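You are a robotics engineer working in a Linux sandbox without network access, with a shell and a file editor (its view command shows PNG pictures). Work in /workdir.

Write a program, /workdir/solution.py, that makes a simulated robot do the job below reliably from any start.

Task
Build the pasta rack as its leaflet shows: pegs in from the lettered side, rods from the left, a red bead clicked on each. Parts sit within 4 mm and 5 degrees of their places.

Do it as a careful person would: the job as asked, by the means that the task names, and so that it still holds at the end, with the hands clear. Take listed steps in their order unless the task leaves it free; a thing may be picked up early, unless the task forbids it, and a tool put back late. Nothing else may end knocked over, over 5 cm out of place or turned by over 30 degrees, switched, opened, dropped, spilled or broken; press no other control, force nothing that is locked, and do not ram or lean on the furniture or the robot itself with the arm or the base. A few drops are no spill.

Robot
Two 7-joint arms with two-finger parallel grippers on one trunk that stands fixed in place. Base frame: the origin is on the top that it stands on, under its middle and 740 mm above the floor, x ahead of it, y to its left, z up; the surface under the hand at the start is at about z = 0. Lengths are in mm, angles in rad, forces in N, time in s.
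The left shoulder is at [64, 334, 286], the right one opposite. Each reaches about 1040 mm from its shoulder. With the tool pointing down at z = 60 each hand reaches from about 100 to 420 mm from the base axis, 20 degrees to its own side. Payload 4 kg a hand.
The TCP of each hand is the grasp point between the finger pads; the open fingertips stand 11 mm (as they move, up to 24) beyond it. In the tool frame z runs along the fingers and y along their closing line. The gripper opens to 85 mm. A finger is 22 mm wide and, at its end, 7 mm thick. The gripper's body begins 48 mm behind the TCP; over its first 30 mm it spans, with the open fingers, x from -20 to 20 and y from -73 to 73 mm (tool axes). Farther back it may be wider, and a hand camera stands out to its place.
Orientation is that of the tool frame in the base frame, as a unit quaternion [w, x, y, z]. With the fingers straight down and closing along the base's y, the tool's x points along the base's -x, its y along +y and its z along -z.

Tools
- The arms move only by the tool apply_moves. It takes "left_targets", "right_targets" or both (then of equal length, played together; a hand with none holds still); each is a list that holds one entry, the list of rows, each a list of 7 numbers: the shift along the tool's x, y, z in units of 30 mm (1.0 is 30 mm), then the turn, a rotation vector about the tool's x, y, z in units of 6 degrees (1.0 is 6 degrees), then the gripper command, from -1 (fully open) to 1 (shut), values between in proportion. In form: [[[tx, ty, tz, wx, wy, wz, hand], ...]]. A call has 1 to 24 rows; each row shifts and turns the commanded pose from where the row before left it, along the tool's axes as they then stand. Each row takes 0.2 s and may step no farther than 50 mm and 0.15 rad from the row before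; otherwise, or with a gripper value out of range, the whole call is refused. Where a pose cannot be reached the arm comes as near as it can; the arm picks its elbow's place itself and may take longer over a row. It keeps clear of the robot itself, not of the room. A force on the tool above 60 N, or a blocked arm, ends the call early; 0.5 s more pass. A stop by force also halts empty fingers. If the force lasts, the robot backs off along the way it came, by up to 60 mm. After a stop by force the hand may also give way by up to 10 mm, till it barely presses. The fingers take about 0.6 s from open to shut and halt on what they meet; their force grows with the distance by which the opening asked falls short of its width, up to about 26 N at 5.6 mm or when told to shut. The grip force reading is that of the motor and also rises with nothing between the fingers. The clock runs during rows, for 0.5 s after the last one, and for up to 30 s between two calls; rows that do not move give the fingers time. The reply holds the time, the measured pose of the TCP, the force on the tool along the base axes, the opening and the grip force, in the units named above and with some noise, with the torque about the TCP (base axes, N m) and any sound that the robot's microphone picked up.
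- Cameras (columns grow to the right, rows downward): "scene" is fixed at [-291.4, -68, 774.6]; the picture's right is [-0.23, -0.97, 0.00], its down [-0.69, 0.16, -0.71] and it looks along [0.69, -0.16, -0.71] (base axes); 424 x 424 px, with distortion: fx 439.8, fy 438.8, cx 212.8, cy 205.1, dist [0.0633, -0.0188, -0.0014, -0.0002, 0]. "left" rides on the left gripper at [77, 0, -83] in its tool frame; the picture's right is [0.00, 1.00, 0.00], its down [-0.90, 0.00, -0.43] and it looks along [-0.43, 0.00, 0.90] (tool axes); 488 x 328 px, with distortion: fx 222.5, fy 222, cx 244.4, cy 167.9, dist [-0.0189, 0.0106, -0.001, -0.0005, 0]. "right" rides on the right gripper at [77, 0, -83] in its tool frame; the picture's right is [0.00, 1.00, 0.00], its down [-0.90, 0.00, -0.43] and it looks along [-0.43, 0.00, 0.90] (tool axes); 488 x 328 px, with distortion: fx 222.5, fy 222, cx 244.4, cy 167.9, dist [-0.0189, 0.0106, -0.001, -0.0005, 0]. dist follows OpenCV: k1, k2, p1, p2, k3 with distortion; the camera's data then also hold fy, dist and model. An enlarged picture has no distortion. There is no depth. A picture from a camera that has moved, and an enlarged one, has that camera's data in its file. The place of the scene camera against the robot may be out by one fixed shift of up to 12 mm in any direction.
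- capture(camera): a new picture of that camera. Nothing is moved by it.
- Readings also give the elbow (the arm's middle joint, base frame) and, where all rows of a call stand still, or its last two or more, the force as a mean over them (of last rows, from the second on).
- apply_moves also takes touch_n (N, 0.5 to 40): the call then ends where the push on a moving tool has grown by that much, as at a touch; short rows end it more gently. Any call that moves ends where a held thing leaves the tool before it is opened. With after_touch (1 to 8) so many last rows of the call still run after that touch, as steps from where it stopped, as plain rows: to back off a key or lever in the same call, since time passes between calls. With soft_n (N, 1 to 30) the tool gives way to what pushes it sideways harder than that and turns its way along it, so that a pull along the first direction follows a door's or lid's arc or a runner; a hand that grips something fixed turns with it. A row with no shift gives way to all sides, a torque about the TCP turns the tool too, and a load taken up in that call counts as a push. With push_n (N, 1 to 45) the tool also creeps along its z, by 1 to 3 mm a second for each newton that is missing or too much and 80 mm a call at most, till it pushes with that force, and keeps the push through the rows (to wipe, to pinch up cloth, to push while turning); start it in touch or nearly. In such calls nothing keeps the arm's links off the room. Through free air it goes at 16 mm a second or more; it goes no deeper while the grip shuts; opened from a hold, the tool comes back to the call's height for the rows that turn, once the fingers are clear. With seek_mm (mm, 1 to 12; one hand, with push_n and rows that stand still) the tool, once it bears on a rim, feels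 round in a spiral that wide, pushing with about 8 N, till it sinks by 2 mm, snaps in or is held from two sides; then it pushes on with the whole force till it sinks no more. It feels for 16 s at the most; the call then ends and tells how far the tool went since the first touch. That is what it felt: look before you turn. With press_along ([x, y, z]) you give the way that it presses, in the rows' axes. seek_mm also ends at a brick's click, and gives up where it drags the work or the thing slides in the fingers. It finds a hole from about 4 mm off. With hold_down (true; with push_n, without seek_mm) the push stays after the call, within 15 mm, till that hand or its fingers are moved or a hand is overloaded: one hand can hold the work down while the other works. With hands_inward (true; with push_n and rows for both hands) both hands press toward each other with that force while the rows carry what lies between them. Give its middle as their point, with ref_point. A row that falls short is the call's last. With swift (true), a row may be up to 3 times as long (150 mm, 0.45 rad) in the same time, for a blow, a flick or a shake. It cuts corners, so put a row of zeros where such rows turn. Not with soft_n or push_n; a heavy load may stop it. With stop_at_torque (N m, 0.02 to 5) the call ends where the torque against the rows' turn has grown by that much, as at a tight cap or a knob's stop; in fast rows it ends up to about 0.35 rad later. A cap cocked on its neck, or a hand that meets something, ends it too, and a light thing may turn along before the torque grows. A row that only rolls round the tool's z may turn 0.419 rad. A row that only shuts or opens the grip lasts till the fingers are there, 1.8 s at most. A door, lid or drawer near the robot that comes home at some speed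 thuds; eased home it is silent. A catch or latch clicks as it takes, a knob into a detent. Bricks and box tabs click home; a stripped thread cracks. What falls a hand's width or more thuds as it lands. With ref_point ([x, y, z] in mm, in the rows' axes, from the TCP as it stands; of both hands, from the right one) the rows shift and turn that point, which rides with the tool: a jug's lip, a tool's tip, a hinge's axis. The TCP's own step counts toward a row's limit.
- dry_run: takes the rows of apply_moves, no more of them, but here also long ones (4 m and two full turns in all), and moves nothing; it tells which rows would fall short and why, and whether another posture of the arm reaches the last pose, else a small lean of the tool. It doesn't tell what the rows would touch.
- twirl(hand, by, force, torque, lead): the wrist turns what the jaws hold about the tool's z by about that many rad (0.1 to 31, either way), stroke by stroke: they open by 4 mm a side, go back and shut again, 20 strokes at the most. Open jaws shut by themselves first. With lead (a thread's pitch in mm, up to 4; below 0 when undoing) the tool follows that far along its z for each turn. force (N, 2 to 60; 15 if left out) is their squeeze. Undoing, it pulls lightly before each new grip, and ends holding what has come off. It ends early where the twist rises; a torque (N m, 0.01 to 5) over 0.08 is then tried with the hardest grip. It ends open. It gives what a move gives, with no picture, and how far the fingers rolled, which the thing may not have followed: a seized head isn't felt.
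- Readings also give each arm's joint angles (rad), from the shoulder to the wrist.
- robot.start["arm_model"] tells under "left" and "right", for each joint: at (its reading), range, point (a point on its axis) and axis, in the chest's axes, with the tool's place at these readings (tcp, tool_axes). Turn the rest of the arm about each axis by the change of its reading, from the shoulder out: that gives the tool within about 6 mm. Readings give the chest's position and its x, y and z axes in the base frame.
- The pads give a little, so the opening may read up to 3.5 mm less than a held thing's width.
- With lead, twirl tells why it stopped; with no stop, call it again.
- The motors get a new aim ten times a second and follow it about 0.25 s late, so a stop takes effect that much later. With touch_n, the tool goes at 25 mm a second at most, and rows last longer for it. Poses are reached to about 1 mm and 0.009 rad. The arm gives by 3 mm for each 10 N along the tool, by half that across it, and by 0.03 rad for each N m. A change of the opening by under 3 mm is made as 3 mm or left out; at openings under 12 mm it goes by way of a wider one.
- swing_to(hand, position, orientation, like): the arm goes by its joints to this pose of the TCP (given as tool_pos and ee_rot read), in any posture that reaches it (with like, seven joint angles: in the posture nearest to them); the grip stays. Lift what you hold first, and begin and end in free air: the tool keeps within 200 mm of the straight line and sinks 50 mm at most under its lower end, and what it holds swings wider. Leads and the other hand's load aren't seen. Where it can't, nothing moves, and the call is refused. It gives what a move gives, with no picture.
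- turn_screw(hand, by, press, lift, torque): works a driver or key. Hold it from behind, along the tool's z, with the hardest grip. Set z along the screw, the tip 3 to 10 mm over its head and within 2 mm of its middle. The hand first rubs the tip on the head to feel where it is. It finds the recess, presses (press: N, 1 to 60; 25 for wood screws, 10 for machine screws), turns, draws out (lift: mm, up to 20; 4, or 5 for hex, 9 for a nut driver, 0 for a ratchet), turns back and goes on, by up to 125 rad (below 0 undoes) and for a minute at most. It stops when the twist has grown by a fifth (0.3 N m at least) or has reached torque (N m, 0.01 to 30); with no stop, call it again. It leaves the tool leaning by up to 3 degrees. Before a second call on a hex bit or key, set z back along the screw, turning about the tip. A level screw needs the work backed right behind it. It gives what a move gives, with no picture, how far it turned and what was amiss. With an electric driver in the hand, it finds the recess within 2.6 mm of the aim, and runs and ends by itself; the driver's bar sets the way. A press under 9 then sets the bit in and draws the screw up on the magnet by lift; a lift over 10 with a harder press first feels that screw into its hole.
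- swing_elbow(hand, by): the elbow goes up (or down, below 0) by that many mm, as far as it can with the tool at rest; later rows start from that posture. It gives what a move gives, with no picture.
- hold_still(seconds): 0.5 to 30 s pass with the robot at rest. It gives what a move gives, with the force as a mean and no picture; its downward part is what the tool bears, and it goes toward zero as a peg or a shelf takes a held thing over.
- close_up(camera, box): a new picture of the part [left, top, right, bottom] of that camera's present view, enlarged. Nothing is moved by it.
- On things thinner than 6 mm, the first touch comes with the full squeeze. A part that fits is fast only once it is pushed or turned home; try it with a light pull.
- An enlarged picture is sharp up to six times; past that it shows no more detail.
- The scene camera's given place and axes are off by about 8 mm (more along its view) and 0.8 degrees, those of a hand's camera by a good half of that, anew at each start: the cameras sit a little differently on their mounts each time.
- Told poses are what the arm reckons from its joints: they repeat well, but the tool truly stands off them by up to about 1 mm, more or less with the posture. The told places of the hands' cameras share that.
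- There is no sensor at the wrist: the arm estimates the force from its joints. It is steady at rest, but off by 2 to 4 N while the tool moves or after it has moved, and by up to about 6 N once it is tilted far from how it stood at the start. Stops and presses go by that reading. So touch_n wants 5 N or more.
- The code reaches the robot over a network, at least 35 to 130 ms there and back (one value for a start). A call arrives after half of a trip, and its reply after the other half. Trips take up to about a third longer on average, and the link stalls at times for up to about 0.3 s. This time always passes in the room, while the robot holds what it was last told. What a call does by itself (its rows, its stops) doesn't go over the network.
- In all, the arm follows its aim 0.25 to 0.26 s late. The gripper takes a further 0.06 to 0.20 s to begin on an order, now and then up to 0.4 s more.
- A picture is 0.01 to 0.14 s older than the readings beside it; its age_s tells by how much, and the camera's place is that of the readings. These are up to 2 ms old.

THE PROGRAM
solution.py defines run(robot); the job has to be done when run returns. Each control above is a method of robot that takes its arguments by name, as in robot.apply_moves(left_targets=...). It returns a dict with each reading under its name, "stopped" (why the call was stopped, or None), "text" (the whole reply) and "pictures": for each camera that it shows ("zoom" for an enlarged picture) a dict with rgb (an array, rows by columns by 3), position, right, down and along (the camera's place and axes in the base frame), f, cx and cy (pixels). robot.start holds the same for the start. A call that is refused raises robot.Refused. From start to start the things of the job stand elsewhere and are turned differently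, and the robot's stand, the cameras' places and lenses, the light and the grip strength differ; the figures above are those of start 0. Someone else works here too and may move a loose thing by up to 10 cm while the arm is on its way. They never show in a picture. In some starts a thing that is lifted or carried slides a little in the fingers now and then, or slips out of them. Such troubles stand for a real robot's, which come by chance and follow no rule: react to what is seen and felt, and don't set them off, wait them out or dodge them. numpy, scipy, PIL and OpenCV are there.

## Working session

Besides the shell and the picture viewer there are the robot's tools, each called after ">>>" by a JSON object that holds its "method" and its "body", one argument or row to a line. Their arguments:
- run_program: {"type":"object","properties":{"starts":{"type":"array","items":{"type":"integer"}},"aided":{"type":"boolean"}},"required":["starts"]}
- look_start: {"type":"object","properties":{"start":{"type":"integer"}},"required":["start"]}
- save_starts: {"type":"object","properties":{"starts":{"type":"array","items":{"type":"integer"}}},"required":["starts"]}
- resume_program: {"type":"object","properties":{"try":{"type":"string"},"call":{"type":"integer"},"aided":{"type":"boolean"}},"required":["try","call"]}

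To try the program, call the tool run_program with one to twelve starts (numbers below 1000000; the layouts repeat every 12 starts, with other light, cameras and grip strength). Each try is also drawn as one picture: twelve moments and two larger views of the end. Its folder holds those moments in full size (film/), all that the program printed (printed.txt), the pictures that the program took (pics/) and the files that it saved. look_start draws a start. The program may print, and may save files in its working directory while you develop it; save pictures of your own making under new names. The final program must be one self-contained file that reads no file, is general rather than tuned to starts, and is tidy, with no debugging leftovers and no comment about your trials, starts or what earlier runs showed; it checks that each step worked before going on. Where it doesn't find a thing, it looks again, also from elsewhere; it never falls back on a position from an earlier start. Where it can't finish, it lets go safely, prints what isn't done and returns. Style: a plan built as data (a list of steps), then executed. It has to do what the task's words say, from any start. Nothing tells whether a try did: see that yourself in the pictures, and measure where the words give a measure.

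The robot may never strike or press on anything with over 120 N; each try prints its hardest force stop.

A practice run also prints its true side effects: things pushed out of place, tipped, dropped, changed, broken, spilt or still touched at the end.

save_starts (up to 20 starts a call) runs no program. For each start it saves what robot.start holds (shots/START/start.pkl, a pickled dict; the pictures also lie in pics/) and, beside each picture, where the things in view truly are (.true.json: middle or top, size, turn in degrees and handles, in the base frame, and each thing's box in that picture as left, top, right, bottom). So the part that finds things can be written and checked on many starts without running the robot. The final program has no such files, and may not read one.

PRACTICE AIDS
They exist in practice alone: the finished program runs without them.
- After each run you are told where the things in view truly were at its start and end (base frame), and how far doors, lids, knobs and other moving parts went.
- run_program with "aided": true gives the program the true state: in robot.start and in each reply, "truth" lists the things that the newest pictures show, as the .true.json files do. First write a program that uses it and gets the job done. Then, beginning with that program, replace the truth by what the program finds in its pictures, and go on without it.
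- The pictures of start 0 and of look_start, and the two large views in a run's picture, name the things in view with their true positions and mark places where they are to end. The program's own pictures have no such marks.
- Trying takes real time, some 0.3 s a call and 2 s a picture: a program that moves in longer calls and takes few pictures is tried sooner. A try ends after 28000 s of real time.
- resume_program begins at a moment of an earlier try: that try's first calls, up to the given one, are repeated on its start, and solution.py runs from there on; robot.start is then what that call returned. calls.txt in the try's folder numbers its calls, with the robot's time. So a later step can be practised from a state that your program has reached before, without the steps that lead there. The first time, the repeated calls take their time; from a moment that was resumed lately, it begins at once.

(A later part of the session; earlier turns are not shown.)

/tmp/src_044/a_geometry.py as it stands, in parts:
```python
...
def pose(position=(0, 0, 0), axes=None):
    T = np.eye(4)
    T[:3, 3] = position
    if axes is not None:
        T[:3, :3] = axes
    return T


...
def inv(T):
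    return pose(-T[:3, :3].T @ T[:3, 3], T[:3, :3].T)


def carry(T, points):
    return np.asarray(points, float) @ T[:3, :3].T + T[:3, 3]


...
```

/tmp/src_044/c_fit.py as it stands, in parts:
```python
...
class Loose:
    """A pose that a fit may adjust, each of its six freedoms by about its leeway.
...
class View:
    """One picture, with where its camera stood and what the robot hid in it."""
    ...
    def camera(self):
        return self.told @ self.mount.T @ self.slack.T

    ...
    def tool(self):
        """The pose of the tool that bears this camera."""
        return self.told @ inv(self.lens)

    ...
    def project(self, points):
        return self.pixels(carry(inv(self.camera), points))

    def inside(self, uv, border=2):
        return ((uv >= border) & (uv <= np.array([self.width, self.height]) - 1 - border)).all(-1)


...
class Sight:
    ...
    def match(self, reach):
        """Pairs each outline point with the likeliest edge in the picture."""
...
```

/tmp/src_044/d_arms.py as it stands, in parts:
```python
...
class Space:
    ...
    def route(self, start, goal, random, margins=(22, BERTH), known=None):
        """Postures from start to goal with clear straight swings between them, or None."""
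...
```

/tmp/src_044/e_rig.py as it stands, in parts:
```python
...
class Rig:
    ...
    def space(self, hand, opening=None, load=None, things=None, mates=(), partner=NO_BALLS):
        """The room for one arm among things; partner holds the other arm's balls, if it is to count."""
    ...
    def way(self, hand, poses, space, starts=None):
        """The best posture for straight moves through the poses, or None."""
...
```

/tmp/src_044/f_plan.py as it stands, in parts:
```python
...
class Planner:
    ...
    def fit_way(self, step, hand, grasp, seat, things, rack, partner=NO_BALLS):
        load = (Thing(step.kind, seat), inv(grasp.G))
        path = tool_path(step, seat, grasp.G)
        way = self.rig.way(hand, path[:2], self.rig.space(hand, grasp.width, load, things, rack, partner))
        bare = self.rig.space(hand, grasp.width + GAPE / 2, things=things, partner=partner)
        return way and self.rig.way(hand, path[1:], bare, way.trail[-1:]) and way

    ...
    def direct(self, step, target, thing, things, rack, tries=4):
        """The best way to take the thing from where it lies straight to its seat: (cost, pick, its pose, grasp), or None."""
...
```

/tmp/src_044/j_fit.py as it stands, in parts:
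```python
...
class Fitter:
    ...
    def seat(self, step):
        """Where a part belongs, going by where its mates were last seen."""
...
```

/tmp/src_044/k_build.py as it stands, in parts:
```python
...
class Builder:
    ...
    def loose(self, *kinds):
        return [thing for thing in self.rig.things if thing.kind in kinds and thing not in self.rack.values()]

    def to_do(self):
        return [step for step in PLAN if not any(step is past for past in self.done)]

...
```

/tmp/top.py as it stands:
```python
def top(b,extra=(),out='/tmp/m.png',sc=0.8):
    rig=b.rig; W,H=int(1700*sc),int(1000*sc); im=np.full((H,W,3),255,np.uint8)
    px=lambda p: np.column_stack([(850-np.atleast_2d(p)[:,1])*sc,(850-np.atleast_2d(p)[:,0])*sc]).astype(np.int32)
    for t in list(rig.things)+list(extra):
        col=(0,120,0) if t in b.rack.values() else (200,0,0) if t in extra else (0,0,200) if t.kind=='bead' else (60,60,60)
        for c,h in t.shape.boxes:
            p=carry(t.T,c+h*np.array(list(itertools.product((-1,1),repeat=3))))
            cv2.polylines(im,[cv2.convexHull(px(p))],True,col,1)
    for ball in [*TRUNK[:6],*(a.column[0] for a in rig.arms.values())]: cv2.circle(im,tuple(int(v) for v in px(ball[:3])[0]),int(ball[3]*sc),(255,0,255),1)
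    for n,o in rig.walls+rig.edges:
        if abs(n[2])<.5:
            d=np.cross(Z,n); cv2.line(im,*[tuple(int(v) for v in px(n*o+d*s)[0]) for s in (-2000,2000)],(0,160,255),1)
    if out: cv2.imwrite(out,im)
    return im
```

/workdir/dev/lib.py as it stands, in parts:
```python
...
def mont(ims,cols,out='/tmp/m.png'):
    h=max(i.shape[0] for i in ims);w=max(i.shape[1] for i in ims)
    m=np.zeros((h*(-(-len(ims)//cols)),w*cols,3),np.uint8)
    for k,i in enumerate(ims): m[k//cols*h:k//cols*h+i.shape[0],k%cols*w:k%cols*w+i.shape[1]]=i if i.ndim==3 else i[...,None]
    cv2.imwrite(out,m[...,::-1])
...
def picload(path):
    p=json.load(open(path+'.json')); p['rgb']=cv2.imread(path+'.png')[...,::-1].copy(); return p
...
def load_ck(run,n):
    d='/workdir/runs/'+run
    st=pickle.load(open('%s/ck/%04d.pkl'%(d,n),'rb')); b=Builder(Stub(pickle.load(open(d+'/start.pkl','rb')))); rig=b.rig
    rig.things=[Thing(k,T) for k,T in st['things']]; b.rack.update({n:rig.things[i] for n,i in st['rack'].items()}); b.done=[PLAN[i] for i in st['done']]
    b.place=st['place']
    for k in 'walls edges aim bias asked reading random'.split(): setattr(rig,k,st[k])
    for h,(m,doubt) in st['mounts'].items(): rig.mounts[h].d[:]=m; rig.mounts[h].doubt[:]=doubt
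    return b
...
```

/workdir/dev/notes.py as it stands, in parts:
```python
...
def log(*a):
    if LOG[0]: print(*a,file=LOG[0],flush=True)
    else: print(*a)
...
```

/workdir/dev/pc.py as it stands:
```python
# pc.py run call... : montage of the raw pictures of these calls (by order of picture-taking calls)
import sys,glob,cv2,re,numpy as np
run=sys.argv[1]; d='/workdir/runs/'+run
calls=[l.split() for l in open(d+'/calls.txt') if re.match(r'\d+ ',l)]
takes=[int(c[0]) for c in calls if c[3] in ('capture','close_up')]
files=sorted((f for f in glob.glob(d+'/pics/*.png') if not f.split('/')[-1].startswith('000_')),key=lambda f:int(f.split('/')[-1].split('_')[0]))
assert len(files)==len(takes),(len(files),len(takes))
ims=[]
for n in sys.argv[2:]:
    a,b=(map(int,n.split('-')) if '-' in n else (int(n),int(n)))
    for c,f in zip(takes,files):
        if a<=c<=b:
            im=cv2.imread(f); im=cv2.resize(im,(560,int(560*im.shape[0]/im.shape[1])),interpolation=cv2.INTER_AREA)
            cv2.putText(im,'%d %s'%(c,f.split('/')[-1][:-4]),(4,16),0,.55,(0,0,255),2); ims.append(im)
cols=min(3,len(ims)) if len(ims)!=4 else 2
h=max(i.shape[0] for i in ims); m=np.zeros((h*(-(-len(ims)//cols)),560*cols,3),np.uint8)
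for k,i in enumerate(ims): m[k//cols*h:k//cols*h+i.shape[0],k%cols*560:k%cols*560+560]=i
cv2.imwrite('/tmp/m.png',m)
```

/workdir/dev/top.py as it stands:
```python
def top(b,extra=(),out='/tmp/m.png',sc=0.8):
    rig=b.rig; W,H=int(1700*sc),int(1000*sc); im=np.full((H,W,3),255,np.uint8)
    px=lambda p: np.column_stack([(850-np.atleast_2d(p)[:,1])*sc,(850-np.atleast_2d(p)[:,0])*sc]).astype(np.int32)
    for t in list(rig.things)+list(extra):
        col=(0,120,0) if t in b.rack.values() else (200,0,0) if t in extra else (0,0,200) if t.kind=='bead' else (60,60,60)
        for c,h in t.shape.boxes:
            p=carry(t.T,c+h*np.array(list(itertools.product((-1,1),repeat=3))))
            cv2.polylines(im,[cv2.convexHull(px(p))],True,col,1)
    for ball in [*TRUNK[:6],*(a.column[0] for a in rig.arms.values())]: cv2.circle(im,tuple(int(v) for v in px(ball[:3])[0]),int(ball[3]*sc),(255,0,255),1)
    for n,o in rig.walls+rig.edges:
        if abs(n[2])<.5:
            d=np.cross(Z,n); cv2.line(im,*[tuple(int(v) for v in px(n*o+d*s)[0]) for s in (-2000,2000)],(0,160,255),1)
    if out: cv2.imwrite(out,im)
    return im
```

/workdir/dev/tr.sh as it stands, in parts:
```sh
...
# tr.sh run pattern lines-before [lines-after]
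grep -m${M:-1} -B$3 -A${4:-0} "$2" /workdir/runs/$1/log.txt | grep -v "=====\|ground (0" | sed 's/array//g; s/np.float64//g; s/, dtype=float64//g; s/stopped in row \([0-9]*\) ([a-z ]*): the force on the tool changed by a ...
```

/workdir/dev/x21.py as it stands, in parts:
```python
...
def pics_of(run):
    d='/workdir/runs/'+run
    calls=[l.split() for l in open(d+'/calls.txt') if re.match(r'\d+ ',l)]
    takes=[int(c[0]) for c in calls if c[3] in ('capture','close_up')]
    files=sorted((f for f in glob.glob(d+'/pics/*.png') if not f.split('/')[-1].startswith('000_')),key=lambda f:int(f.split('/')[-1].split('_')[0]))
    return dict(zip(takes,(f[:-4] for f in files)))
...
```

View /tmp/m.png

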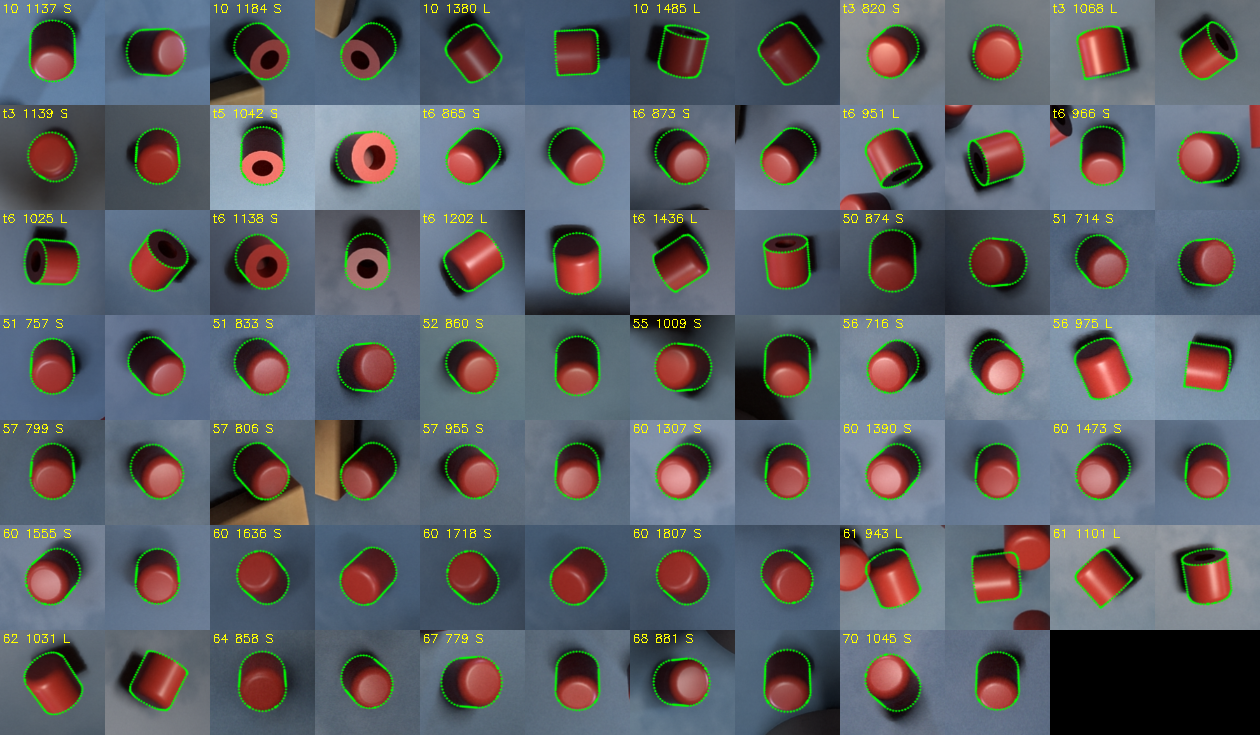

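```bash
cd /workdir; grep -v " site \|calibrated\|^    \|=====" runs/044_start65/log.txt | sed 's/array//g; s/np.float64//g; s/  */ /g; s/, dtype=float64//' | cut -c1-150 | awk '/STEP foot/{f=1} f' | grep -v "ground\|grip t\|lifted\|refused" | head -64
```

```text
#115 STEP foot stand 258.8
#115 move ('bar', 'right', 0, ([330., 245., 22.]), ([285., -45., 22.]))
#136 measure bar sup 0.40 0.30 n 156 [11.64 9.36 0. 0. 0. 0.87] WIDE
#136 TROUBLE the bar is not where it was
#151 peer no clear route for the left arm t=340.7 pos [359.8 46.4 385.9] F [1.2 1. 1.7] open 85.3 0.0 | None | []
#170 astray right [ 0.36 0.67 -2.27 1.55 -1.35 -0.95 0.97] -> [ 0.64 0.84 -2.42 1.55 -1.13 -1.28 1.08] [ 58.6 220.8 754.7] [ 58.78 220.86 754.3 ]
#171 astray right [ 0.28 0.6 -2.3 1.54 -1.26 -0.87 0.88] -> [ 0.65 0.82 -2.46 1.55 -1.01 -1.27 1.06] [ 51.8 199.6 807. ] [ 51.68 199.66 807.14]
#172 astray right [ 0.18 0.56 -2.35 1.54 -1.16 -0.8 0.76] -> [ 0.67 0.79 -2.51 1.54 -0.9 -1.26 1.04] [ 44.6 171.8 858.4] [ 44.7 172.05 858.41]
 + bar mid [379.1 264.3 21.5] yaw 20.6 mark 1.66 score 0.83 sup 0.85 0.82
#176 orient bar [([]), ([], dtype=float64)]
#185 orient bar [([0.72]), ([0.03])]
#185 STEP foot stand 399.9
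#185 move ('bead', 'right', 0, ([249., 232., 10.]), ([105., 135., 10.]))
#195 astray right [ 0.56 0.68 -1.63 1.58 0.03 -0.97 1.09] -> [ 0.6 0.84 -1.81 1.58 0.04 -0.97 1.35] [129.4 278.7 838.2] [129.92 278.98 837.76]
#203 measure bead sup 0.99 0.99 n 77 [-0.05 -0.73 0. 0. 0. 0. ] 
#210 held bead sup 0.96 0.91 n 48 [-0.32 -1.75 1.31 0.06 -0.06 0.03] 
#218 put t=456.2 pos [104.4 137.6 26.9] F [-2.2 0.4 3. ] open 22.1 33.9 | None | []
#221 measure bead sup 0.99 0.99 n 78 [-0.92 0.43 0. 0. 0. 0. ] 
#221 move ('bar', 'left', 15, ([377., 264., 22.]), ([240., -90., 22.]))
#227 measure bar sup 0.94 0.85 n 152 [1.26 1.05 0. 0. 0. 0.22] WIDE
#234 held bar sup 1.00 1.00 n 117 [ 0.21 -0.14 0.4 -0.03 0.07 -0.03] 
#247 put t=512.6 pos [239.7 -93.6 57.2] F [0.1 2.4 2.8] open 27.9 34.2 | stopped in row 13 (left hand): the force on the tool changed by as much as wa
#250 measure bar sup 0.34 0.32 n 140 [12.8 -1.11 0. 0. 0. 1.66] WIDE
#250 TROUBLE the bar has not stayed where it was put
#256 peer no clear route for the right arm t=526.8 pos [ 453.9 85.9 1011.2] F [-4.4 4.1 0.9] open 34.0 0.1 | None | []
 - bar mid [298.5 -97.9 14. ] yaw 175.1 mark 1.18 score 0.89 sup 0.43 0.35
 - bar mid [297.2 -98.5 14. ] yaw 175.0 mark 1.10 score 0.81 sup 0.42 0.36
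 - bar mid [297.7 -98.5 14. ] yaw 174.9 mark 1.12 score 0.90 sup 0.36 0.27
#280 orient bar [([0.01, 0.02, 0.02, 0.02]), ([0.49, 0.51, 0.82, 0.82])]
#280 STEP foot stand 581.5
#280 move ('foot', 'left', 0, ([284., 450., 27.]), ([360., 330., 27.]))
#285 measure foot sup 0.93 0.90 n 366 [ 0.76 0.75 0. 0. 0. -0.05] 
#292 held foot sup 0.99 0.98 n 218 [ 0.13 -0.07 0.3 0.23 0.05 0.05] 
#296 put t=613.6 pos [380.4 216.2 44.7] F [ 0.2 0.1 -2.9] open 42.2 33.7 | None | []
#299 measure foot sup 0.75 0.46 n 354 [-0.13 -0.92 0. 0. 0. -0.09] 
#317 STEP left post sink 652.3
#317 fetch left post ('left', 47, ([-17., -0., 109.]), ([604., 25., 9.]))
#330 measure post sup 1.00 1.00 n 142 [-0.22 -0.39 -0. 0. 0. -0.02] 
#337 held post sup 1.00 1.00 n 73 [ 0.13 -0.2 0.22 0.15 0.07 -0.13] 
#344 measure foot sup 0.96 0.91 n 225 [ 0.4 1.48 0. 0. 0. -0.02] 
#344 held post sup 0.98 0.92 n 44 [ 0.11 -0.12 0.15 0.08 0.01 -0.07] 
#346 sink -0.0 t=708.2 pos [336.5 460.1 129. ] F [ 0.2 -0.4 9.4] open 29.9 34.7 | None | []
#349 measure post sup 0.98 0.98 n 98 [ 0.07 0.25 0. 0.16 0.36 -0.13] 
#349 seated left post (True, ([ 0.07, 0.25, 0. , 0.16, 0.36, -0.13]), ([ 0.07, 0.25, 0. , 0.16, 0.36, -0.13]))
#349 STEP right post sink 711.4
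#349 fetch right post ('left', 47, ([17., -0., 84.]), ([396., 4., 9.]))
#358 measure post sup 1.00 1.00 n 125 [ 1.25 -1.37 0. 0. 0. -0.1 ] 
#365 held post sup 1.00 1.00 n 58 [-0.17 -0.21 0.31 0.12 -0. -0.09] 
#371 measure foot sup 0.98 0.96 n 315 [ 0.17 -0.93 0. 0. 0. 0.15] 
#371 held post sup 1.00 1.00 n 38 [ 0. -0.13 0.14 0.08 -0.01 -0.06] 
#373 sink -0.1 t=753.4 pos [382.6 200.3 103.8] F [-0.1 2.3 2.7] open 29.9 33.2 | stopped in row 14 (left hand): the force on the tool changed by as mu
#376 measure post sup 0.98 0.97 n 84 [ 0.02 -0.15 -0. 0.07 0.2 -0.07] 
#376 seated right post (True, ([ 0.02, -0.15, -0. , 0.07, 0.2 , -0.07]), ([ 0.02, -0.15, -0. , 0.07, 0.2 , -0.07]))
#376 STEP left peg pin 756.2
#376 TROUBLE no peg can be brought to its seat
#378 measure foot sup 0.88 0.59 n 409 [-0.11 0.02 0. 0. 0. -0.05] 
#379 measure post sup 0.99 0.99 n 118 [-0.01 -0.09 -0. 0.02 0.13 -0.04] 
#379 seated right post (True, ([-0.01, -0.09, -0. , 0.02, 0.13, -0.04]), ([-0.01, -0.09, -0. , 0.02, 0.13, -0.04]))
#380 hidden ('post', 0)
#380 seated left post (None, ([-0.87, 0.55, 0. , 0.16, 0.36, -0.28]), ([-0.87, 0.55, 0. , 0.16, 0.36, -0.28]))
#384 measure post sup 0.93 0.86 n 156 [ 2.37 -0.45 -0.2 -0.02 0.15 -0.72] WIDE
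#384 seated left post (True, ([ 2.37, -0.45, -0.2 , -0.02, 0.15, -0.72]), ([ 2.37, -0.45, -0.2 , -0.02, 0.15, -0.72]))
#384 STEP left peg pin 771.0
#384 TROUBLE no peg can be brought to its seat
```

```bash
cd /workdir; cat > /tmp/a.py <<'E'
exec(open('/workdir/dev/x21.py').read().split("if __name__")[0])
exec(open('/workdir/dev/top.py').read().split("if __name__")[0])
run='044_start65'
ims=[top(load_ck(run,n),out=None,sc=.7)[150:620,250:950] for n in (185,376)]
P=pics_of(run)
for n in (250,)+tuple(k for k in P if 262<k<=280)[-3:]:
    ims.append(cv2.resize(picload(P[n])['rgb'],(700,470))[...,::-1]); print(n)
mont([i[...,::-1] for i in ims],2)
E
OMP_NUM_THREADS=1 python /tmp/a.py
```

```text
250
266
273
280
```

View /tmp/m.png

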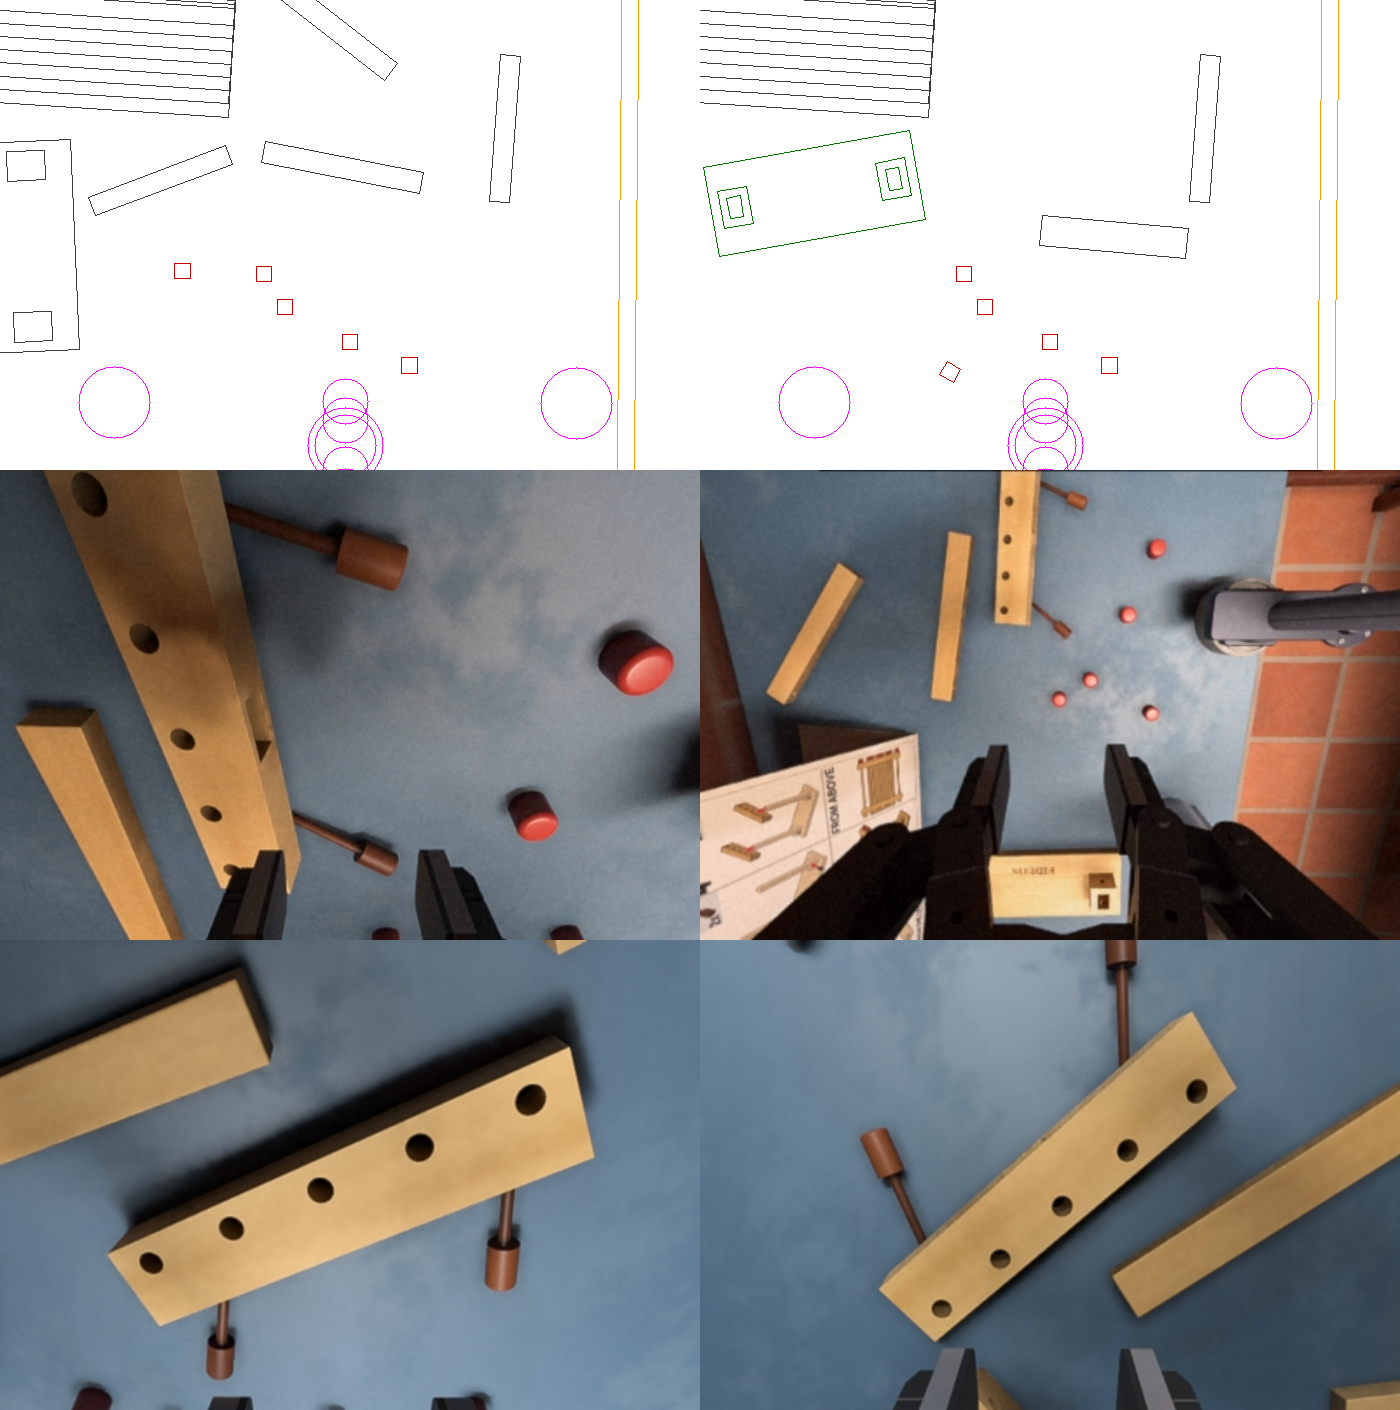

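```bash
cd /workdir; grep "^  [+-] peg\|^  [+-] bead\|ground" runs/044_start65/log.txt | head -14 | cut -c1-120; cat > /tmp/a.py <<'E'
exec(open('/workdir/dev/x21.py').read().split("if __name__")[0])
run='044_start65'; b=load_ck(run,115); P=pics_of(run)
pegs=b.loose('peg'); print([p.middle for p in pegs])
ims=[]
for p in [t.middle for t in pegs]+[np.array([260,-2,8.])]:
    c=[]
    for n,f in P.items():
        if n>115: continue
        pic=picload(f); v=View(pic,Loose(pose(),np.zeros(6))); uv=v.project(p[None])[0]
        if v.inside(uv,20): c.append((v.f[0]/np.linalg.norm(v.camera[:3,3]-p),n,uv,pic))
    for s,n,uv,pic in sorted(c,key=lambda e:-e[0])[:5]:
        im=cv2.resize(cv2.getRectSubPix(pic['rgb'],(int(150*s),)*2,tuple(map(float,uv))),(200,200),interpolation=cv2.INTER_CUBIC); cv2.putText(im,str(n),(3,15),0,.5,(255,255,0)); ims.append(im)
    while len(ims)%5: ims.append(np.zeros((200,200,3),np.uint8))
mont(ims,5)
E
OMP_NUM_THREADS=1 python /tmp/a.py
```

```text
  + bead mid [197.1  85.5  10.5] yaw 0.0 mark 1.86 score 0.96 sup 0.92 0.89
  + bead mid [147.3  -7.3  10.5] yaw 0.0 mark 1.84 score 0.94 sup 0.91 0.88
  + bead mid [113.8 -92.   10.5] yaw 0.0 mark 1.80 score 0.92 sup 0.89 0.86
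  + bead mid [248.9 232.3  10.5] yaw 0.0 mark 1.75 score 0.89 sup 0.86 0.85
  + bead mid [244.2 115.9  10.5] yaw 0.0 mark 1.55 score 0.79 sup 0.80 0.73
  + peg mid [ 743.6 1028.4    8. ] yaw -96.0 mark 1.32 score 0.78 sup 0.43 0.44
  + peg mid [744.  867.5   8. ] yaw -95.1 mark 1.31 score 0.77 sup 0.43 0.46
#204 ground (0, '')
#216 ground (0, '')
#228 ground (0, '')
#246 ground (0, '')
#286 ground (0, '')
#294 ground (0, '')
#331 ground (0, '')
[array([ 743.6, 1028.4,    8. ]), array([743.97, 867.48,   8.  ])]
```

View /tmp/m.png

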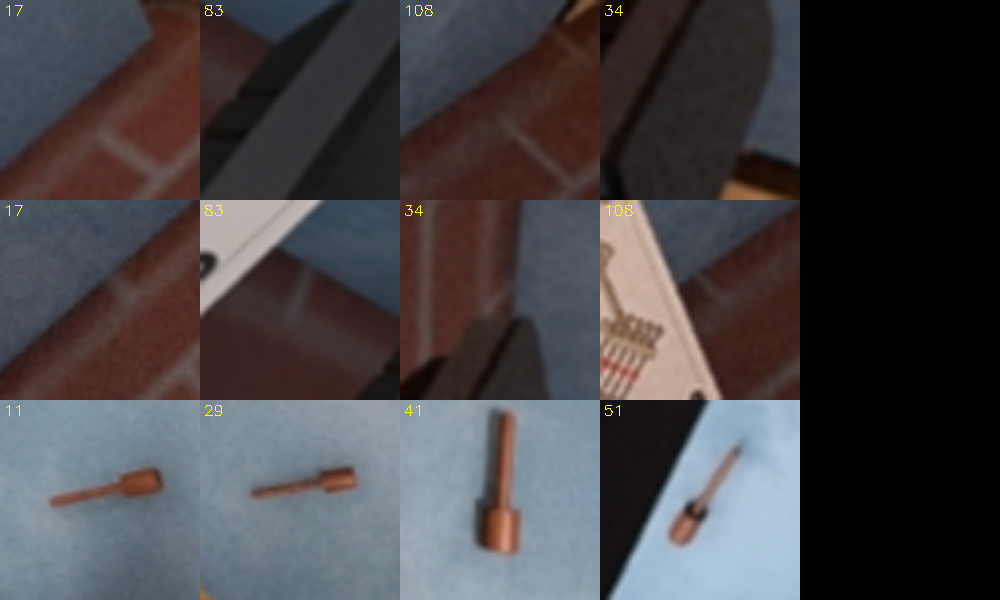

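```bash
cd /workdir; sed -n '1,/^LIES/p' src/g_chart.py | head -95; sed -n '/^def section/,/^def centred/p;/^def hints/,/^def sights_of/p' src/g_chart.py; cat runs/04[2-4]_*/log.txt | grep "^  + " | awk '{k=$2; for(i=1;i<=NF;i++) if($i=="mark") m=$(i+1); s=$(NF-1); n[k]++; if(s<0.62||m<1.45) l[k]=l[k] " " m "/" s} END{for(k in n) print k,n[k],l[k]}' | cut -c1-420
```

```text
# ------------------------------------------------------------------ charting the table

CELL, CORNER, CHART = 3.0, np.array([-420.0, -1080.0]), (528, 720)
PLOTS = CORNER + CELL * (4 * np.stack(np.indices(np.array(CHART) // 4), -1) + 1.5)


def off_colour(rgb):
    """For each pixel, how surely it shows wood or red, and how surely anything but the blue table."""
    rgb = cv2.GaussianBlur(rgb.astype(np.float32), (0, 0), 0.7)
    red, green, blue = np.log(rgb + 8).transpose(2, 0, 1)
    table = blue - red > min(0.1, np.percentile(blue - red, 90))
    nearby = [cv2.blur(part * table, (61, 61)) for part in (blue - red, np.float32(1))]
    tint = (nearby[0] + 0.02 * np.median((blue - red)[table])) / (nearby[1] + 0.02)
    glare = np.clip((rgb[..., 0] - 235) / 12, 0, 1) * np.clip((red - blue) / 0.05 + 0.5, 0, 1)
    warm = np.maximum(np.clip((tint - 0.2 - (blue - red)) / 0.4, 0, 1), glare)
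    pale = np.clip((np.median((green - red)[table]) - 0.08 - (green - red)) / 0.15, 0, 1)
    return np.dstack([warm, np.maximum(warm, pale)]).astype(np.float32)


def screening(things):
    """Those of the things that are tall enough to hide parts of the table."""
    return [thing for thing in things if thing.middle[2] > 60]


def regard(view, z, screens):
    """Where each plot, at height z, lies in a view, and how well it shows there past the robot and the screens."""
    points = np.dstack([PLOTS, np.full(PLOTS.shape[:2], z)])
    seen, eye = carry(inv(view.camera), points), view.camera[:3, 3]
    uv = view.pixels(seen)
    shows = view.inside(uv)
    shows[shows] = ~view.hides(seen[shows], 3) & ~behind_boxes(eye, points[shows], boxes_of(screens), 3)
    distance = np.linalg.norm(seen, axis=-1)
    return uv, cv2.erode(shows.astype(np.uint8), np.ones((3, 3))) * ((eye[2] - z) / distance) ** 2 * (500 / distance) ** 2


def layer(views, z, screens=()):
    """Maps of the plane at height z: the two shares of off colour, and how well each cell was seen."""
    total, weight = np.zeros((*CHART, 2), np.float32), np.zeros(CHART, np.float32)
    for view in views:
        uv, worth = (cv2.resize(a.astype(np.float32), CHART[::-1], interpolation=how)
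                     for a, how in zip(regard(view, z, screens), (cv2.INTER_LINEAR, cv2.INTER_NEAREST)))
        total += cv2.remap(off_colour(view.rgb), uv, None, cv2.INTER_LINEAR) * worth[..., None]
        weight += worth
    return total / (weight[..., None] + 1e-6), weight


def table_sides(views):
    """The four sides of as much of the table as was seen, as (outward normal, offset); the robot's side comes first."""
    shares, weight = layer(views, 0)
    table = cv2.morphologyEx(((shares[..., 1] < 0.4) & (weight > 0)).astype(np.uint8), cv2.MORPH_OPEN, np.ones((9, 9)))
    _, labels, stats, _ = cv2.connectedComponentsWithStats(table)
    table = (table > 0) & (stats[:, cv2.CC_STAT_AREA] > 2000)[labels]
    beyond = cv2.dilate(((shares[..., 1] > 0.6) & (weight > 0)).astype(np.uint8), np.ones((7, 7))) > 0
    cells, rim = (CORNER + CELL * np.argwhere(mask) for mask in (table, table & beyond))

    def sides(angle):
        normals = turn(Z, angle)[:2, :2].T
        normals = np.vstack([normals, -normals])
        return normals, np.percentile(cells[::17] @ normals.T, 99.8, axis=0)

    def agreement(angle):
        normals, offsets = sides(angle)
        return np.exp(-((rim @ normals.T - offsets) / 15) ** 2).sum()

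    normals, offsets = sides(max(np.arange(0, 90, 0.5), key=agreement))
    across = np.argmin(offsets[:2] + offsets[2:])
    near = across if normals[across, 0] < 0 else across + 2
    return [(np.r_[normals[k % 4], 0], offsets[k % 4] + 3) for k in range(near, near + 4)]


# ------------------------------------------------------------------ finding things in the charts

Lie = namedtuple("Lie", "T z period handicap")
LYING = facing((0, 0, 0), X, Z)
LIES = {"leaflet": [Lie(pose(), 10, 360, -0.4)], "foot": [Lie(pose(), 16, 180, 0)], "rest": [Lie(pose(), 7, 180, -0.1)],
def section(thing, z, points):
    """Which of the points on the table lie under the thing's section at height z."""
    points = carry(inv(thing.T), np.concatenate([points, np.full((*points.shape[:-1], 1), z)], -1))
    if thing.shape.rounds:
        return np.any([(np.linalg.norm(points[..., :2], axis=-1) < radius) & (points[..., 2] > low) & (points[..., 2] < high)
                       for radius, low, high in thing.shape.rounds], 0)
    return np.any([(np.abs(points - centre) < half).all(-1) for centre, half in thing.shape.boxes], 0)


def blot(chart, thing, margin, value):
    """Fills a chart's cells that lie under a thing's lower parts."""
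    signs = np.array(list(itertools.product((-1, 1), repeat=3)))
    for centre, half in thing.shape.boxes:
        points = carry(thing.T, centre + (half + margin) * signs)
        if points[:, 2].min() < 60:
            cv2.fillConvexPoly(chart, cv2.convexHull(np.round((points[:, :2] - CORNER) / CELL).astype(np.int32)[:, ::-1].copy()), value)


def centred(kind, T):
def hints(kind, lie, shares, count):
    """The likeliest poses of a thing that lies like that: its section is filled, and some views show bare table round it."""
    rest = centred(kind, lie.T)
    radius = np.linalg.norm(carry(rest, corners(SHAPES[kind]))[:, :2], axis=1).max()
    reach = int(radius / CELL) + 6
    inside = section(Thing(kind, rest), lie.z, CELL / 3 * (np.stack(np.indices((6 * reach + 3,) * 2), -1) - 3 * reach - 1))
    away = cv2.distanceTransform((~inside).astype(np.uint8), cv2.DIST_L2, 3) * CELL / 3
    ring = (away > 3) & (away < 12)
    patterns = [cv2.blur((mask / mask.sum()).astype(np.float32), (3, 3)) * 9 for mask in (inside, ring)]
    charts = 2 * shares, -np.clip(1.6 * shares - 0.6, 0, 1)
    best, yaws = np.full(CHART, -9, np.float32), np.zeros(CHART)
    for yaw in np.arange(0, lie.period, min(300 / radius, 15)):
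        warp = cv2.getRotationMatrix2D((3 * reach + 1,) * 2, yaw, 1)
        score = sum(cv2.filter2D(chart, -1, cv2.warpAffine(pattern, warp, pattern.shape)[1::3, 1::3].copy())
                    for chart, pattern in zip(charts, patterns)) - 1
        yaws[score > best], best = yaw, np.maximum(score, best)
    found = []
    while len(found) < count and best.max() > 0.2 + lie.handicap:
        cell = np.unravel_index(best.argmax(), CHART)
        found.append((best[cell], on_table(*(CORNER + CELL * np.array(cell)), yaws[cell]) @ rest))
        best[cell] = -9
        blot(best, Thing(kind, found[-1][1]), 10, -9)
    return found


def best_views(views, thing, count):
    """The views that show most of a thing's outline, and show it largest."""
    def worth(view):
        seen = carry(view.of(thing.T), thing.shape.outline(inv(view.of(thing.T))[:3, 3])[0][::4])
        shows = view.inside(view.pixels(seen), 4) & ~view.hides(seen)
        return (shows.sum() / max(len(shows), 1)) ** 2 * view.f[0] / np.linalg.norm(view.camera[:3, 3] - thing.middle)
    return sorted(views, key=worth)[::-1][:count]


def sights_of(thing, loose, views, things):
rod 151  1.27/0.44 1.43/0.69 1.39/0.69 1.43/0.79 1.42/0.67 1.43/0.76
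rest 30  1.44/0.64 1.45/0.61 1.34/0.56 1.40/0.61 1.36/0.58 1.41/0.62 1.49/0.60 1.43/0.60
foot 33  1.38/0.57 1.31/0.51 1.45/0.55 1.34/0.45 1.30/0.56 1.28/0.45 1.43/0.51 1.36/0.44 1.40/0.58 1.28/0.49 1.43/0.52 1.32/0.42 1.46/0.56 1.36/0.51 1.43/0.54 1.45/0.53 1.39/0.49 1.47/0.57 1.48/0.58 1.45/0.52
leaflet 58  1.38/0.51 1.30/0.76 1.52/0.59 1.39/0.43 1.43/0.48 1.43/0.50 1.44/0.67 1.35/0.48 1.46/0.50 1.44/0.76 1.44/0.47 1.41/0.56 1.60/0.60 1.43/0.66 1.36/0.62 1.35/0.57 1.42/0.50 1.36/0.46
bead 164  1.34/0.71 1.29/0.64
peg 67  1.32/0.88 1.29/0.86 1.33/0.82 1.28/0.84 1.32/0.43 1.31/0.43 1.36/0.83 1.41/0.99 1.41/0.76
post 67  1.38/0.80 1.28/0.78 1.38/0.79 1.26/0.71 1.30/0.61 1.42/0.82 1.28/0.73 1.36/0.79
bar 68  1.42/0.82 1.40/0.85 1.33/0.93 1.33/0.74 1.43/0.83 1.38/0.84 1.37/0.75 1.31/0.80 1.35/0.62 1.44/0.81 1.33/0.62 1.26/0.86 1.27/0.57 1.40/0.70 1.37/0.71
```

```bash
cd /workdir; python dev/pc.py 044_start65 246 216; python - <<'E'
import cv2
im=cv2.imread('/tmp/m.png'); print(im.shape)
E
```

```text
(376, 1120, 3)
```

View /tmp/m.png

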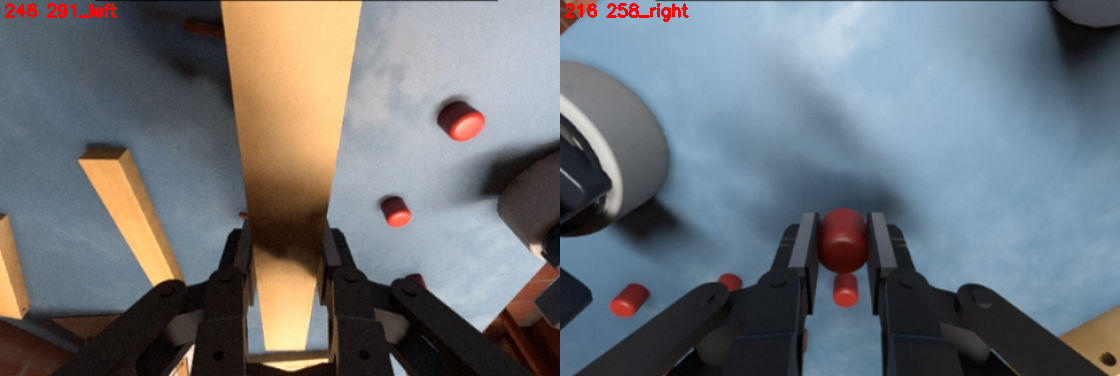

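```bash
cd /workdir; cat > dev/x30.py <<'E'
exec(open('/workdir/dev/lib.py').read())
import os,re
def carries(run,kinds):
    for l in open('runs/%s/log.txt'%run):
        m=re.match(r'#(\d+) STEP (.*) (\w+) [\d.]+$',l)
        if not m or m.group(3) in('survey','stand','check','feed'): continue
        b=load_ck(run,int(m.group(1))); step=b.to_do()[0]
        if step.kind in kinds: yield b,step,int(m.group(1))
if __name__=='__main__':
  for run in sys.argv[2:]:
    out=[]
    for b,step,n in carries(run,sys.argv[1].split(',')):
        rig=b.rig; target=b.fitter.seat(step); rack=list(b.rack.values())
        found=[(*w,p) for p in b.loose(step.kind) for w in [b.planner.direct(step,target,p,rig.things,rack)] if w]
        if not found: continue
        _,pick,T,grasp,part=min(found,key=lambda e:e[0]); h=pick.hand
        rig.reading=dict(rig.reading); rig.reading[h+'_joint angles']=list(pick.trail[-1]); rig.reading[h+'_grip_width']=grasp.width
        rig.load[h]=(part,inv(grasp.G)); way=b.planner.fit_way(step,h,grasp,target,rig.things,rack)
        if not way: continue
        t=time.time(); sp=rig.space(h,load=rig.load[h]); route=rig.route(h,sp,way.trail[0]) if hasattr(rig,'route') else sp.route(pick.trail[-1],way.trail[0],rig.random)
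        if not route: out.append('%s:none'%step.kind); continue
        q=np.vstack([np.linspace(a,c,30) for a,c in zip(route,route[1:])]); p=rig.arms[h].tool(q)[:,:3,3]
        L=[t_ for t_ in rig.things if t_.kind=='leaflet'][0]; lp=np.abs(carry(inv(L.T),p)[:,:2]-(0,0))-(210,96)
        edge=min((o-p@n_).min() for n_,o in rig.edges); leaf=(np.linalg.norm(np.maximum(lp,0),axis=1)+np.minimum(lp.max(1),0)).min()
        out.append('%s dq%.1f len%d z%d e%d l%d %.0fs'%(step.kind,sum(np.abs(a-c).max() for a,c in zip(route,route[1:])),np.linalg.norm(np.diff(p,axis=0),axis=1).sum(),p[:,2].max(),edge,leaf,time.time()-t))
    print(run,' | '.join(out),flush=True)
E
export OMP_NUM_THREADS=1; (python dev/x30.py bead,bar,peg 044_start61 044_start62 044_start63 > /tmp/o1 &  python dev/x30.py bead,bar,peg 044_start64 044_start66 044_start71 > /tmp/o2; wait); cat /tmp/o1 /tmp/o2; sed -n '/^def leaflet_shape/,/^SHAPES/p' src/b_shapes2.py
```

```text
044_start61 peg dq1.2 len636 z171 e215 l225 0s | peg dq0.4 len258 z101 e258 l229 0s | bar dq1.9 len705 z323 e271 l20 0s | bar dq1.4 len499 z323 e180 l85 0s | bead dq4.1 len1912 z810 e179 l94 1s | bead dq2.0 len224 z264 e300 l173 0s | bead dq2.4 len403 z268 e136 l173 0s | bead dq2.2 len355 z269 e192 l139 0s | bead dq2.4 len555 z271 e101 l109 0s | bead dq1.7 len340 z263 e300 l110 0s
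044_start62 peg dq2.3 len944 z344 e266 l227 0s | bar dq2.6 len557 z323 e238 l104 0s | bar dq2.3 len861 z432 e138 l66 0s | bar dq1.8 len724 z303 e132 l74 0s | bead dq3.4 len958 z491 e230 l103 0s | bead dq1.8 len239 z269 e265 l206 0s | bead dq2.5 len481 z288 e147 l180 0s | bead dq1.6 len317 z269 e282 l181 0s | bead dq1.3 len351 z280 e289 l155 0s | bead dq3.4 len1256 z437 e79 l-7 1s
044_start63 peg dq1.5 len555 z109 e309 l250 0s | bar dq2.6 len716 z380 e293 l121 0s | bar dq1.6 len357 z323 e275 l97 0s | bead dq1.4 len350 z261 e218 l237 0s | bead dq2.0 len674 z264 e148 l197 0s | bead dq1.7 len347 z265 e218 l157 0s | bead dq1.9 len355 z270 e257 l119 0s | bead dq2.7 len739 z269 e157 l35 0s
044_start64 bar dq1.9 len962 z380 e111 l-82 0s | bar dq1.7 len490 z323 e340 l86 0s | bead dq2.4 len816 z262 e224 l32 0s | bead dq2.9 len952 z262 e78 l35 0s | bead dq2.4 len423 z270 e217 l75 0s | bead dq1.7 len434 z266 e223 l72 0s | bead dq3.4 len1119 z329 e85 l-35 0s | bead dq1.7 len506 z271 e219 l11 0s
044_start66 peg dq1.7 len655 z266 e279 l225 0s | peg dq0.9 len428 z245 e287 l236 0s | bar dq2.7 len1166 z531 e60 l-93 0s | bar dq2.8 len574 z307 e89 l65 0s | bead dq1.7 len178 z266 e317 l218 0s | bead dq2.7 len624 z387 e178 l174 0s | bead dq1.7 len286 z268 e289 l173 0s | bead dq1.7 len278 z268 e291 l152 0s | bead dq3.1 len1207 z394 e149 l-92 0s
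044_start71 peg dq0.9 len437 z183 e314 l108 0s | bar dq1.6 len843 z430 e237 l6 0s | bead dq2.2 len446 z270 e246 l54 0s | bead dq3.5 len1058 z477 e229 l29 1s | bead:none | bead:none
def leaflet_shape(width=420, depth=193, height=265, lean=150):
    """A folded card whose printed face looks toward -y and leans back."""
    shape, end = Shape(12), width / 2 * X
    hems, ridge = np.outer((-depth / 2, depth / 2), Y), np.array([0, lean - depth / 2, height])
    for low in np.arange(8) / 8:
        front, back = (hems + low * (ridge - hems))[:, 1]
        shape.bulk((0, (front + back) / 2, (low + 1 / 16) * height), (width, back - front, height / 8))
    for hem, side in zip(hems, (1, -1)):
        normal = side * unit(np.cross(X, ridge - hem))
        for a, b in ((hem - end, hem + end), (hem - end, ridge - end), (hem + end, ridge + end), (ridge - end, ridge + end)):
            shape.edge(a, b, normal, normal)
    return shape


SHAPES = {"foot": foot_shape(), "post": post_shape(), "bar": bar_shape(), "bead": bead_shape(),
```

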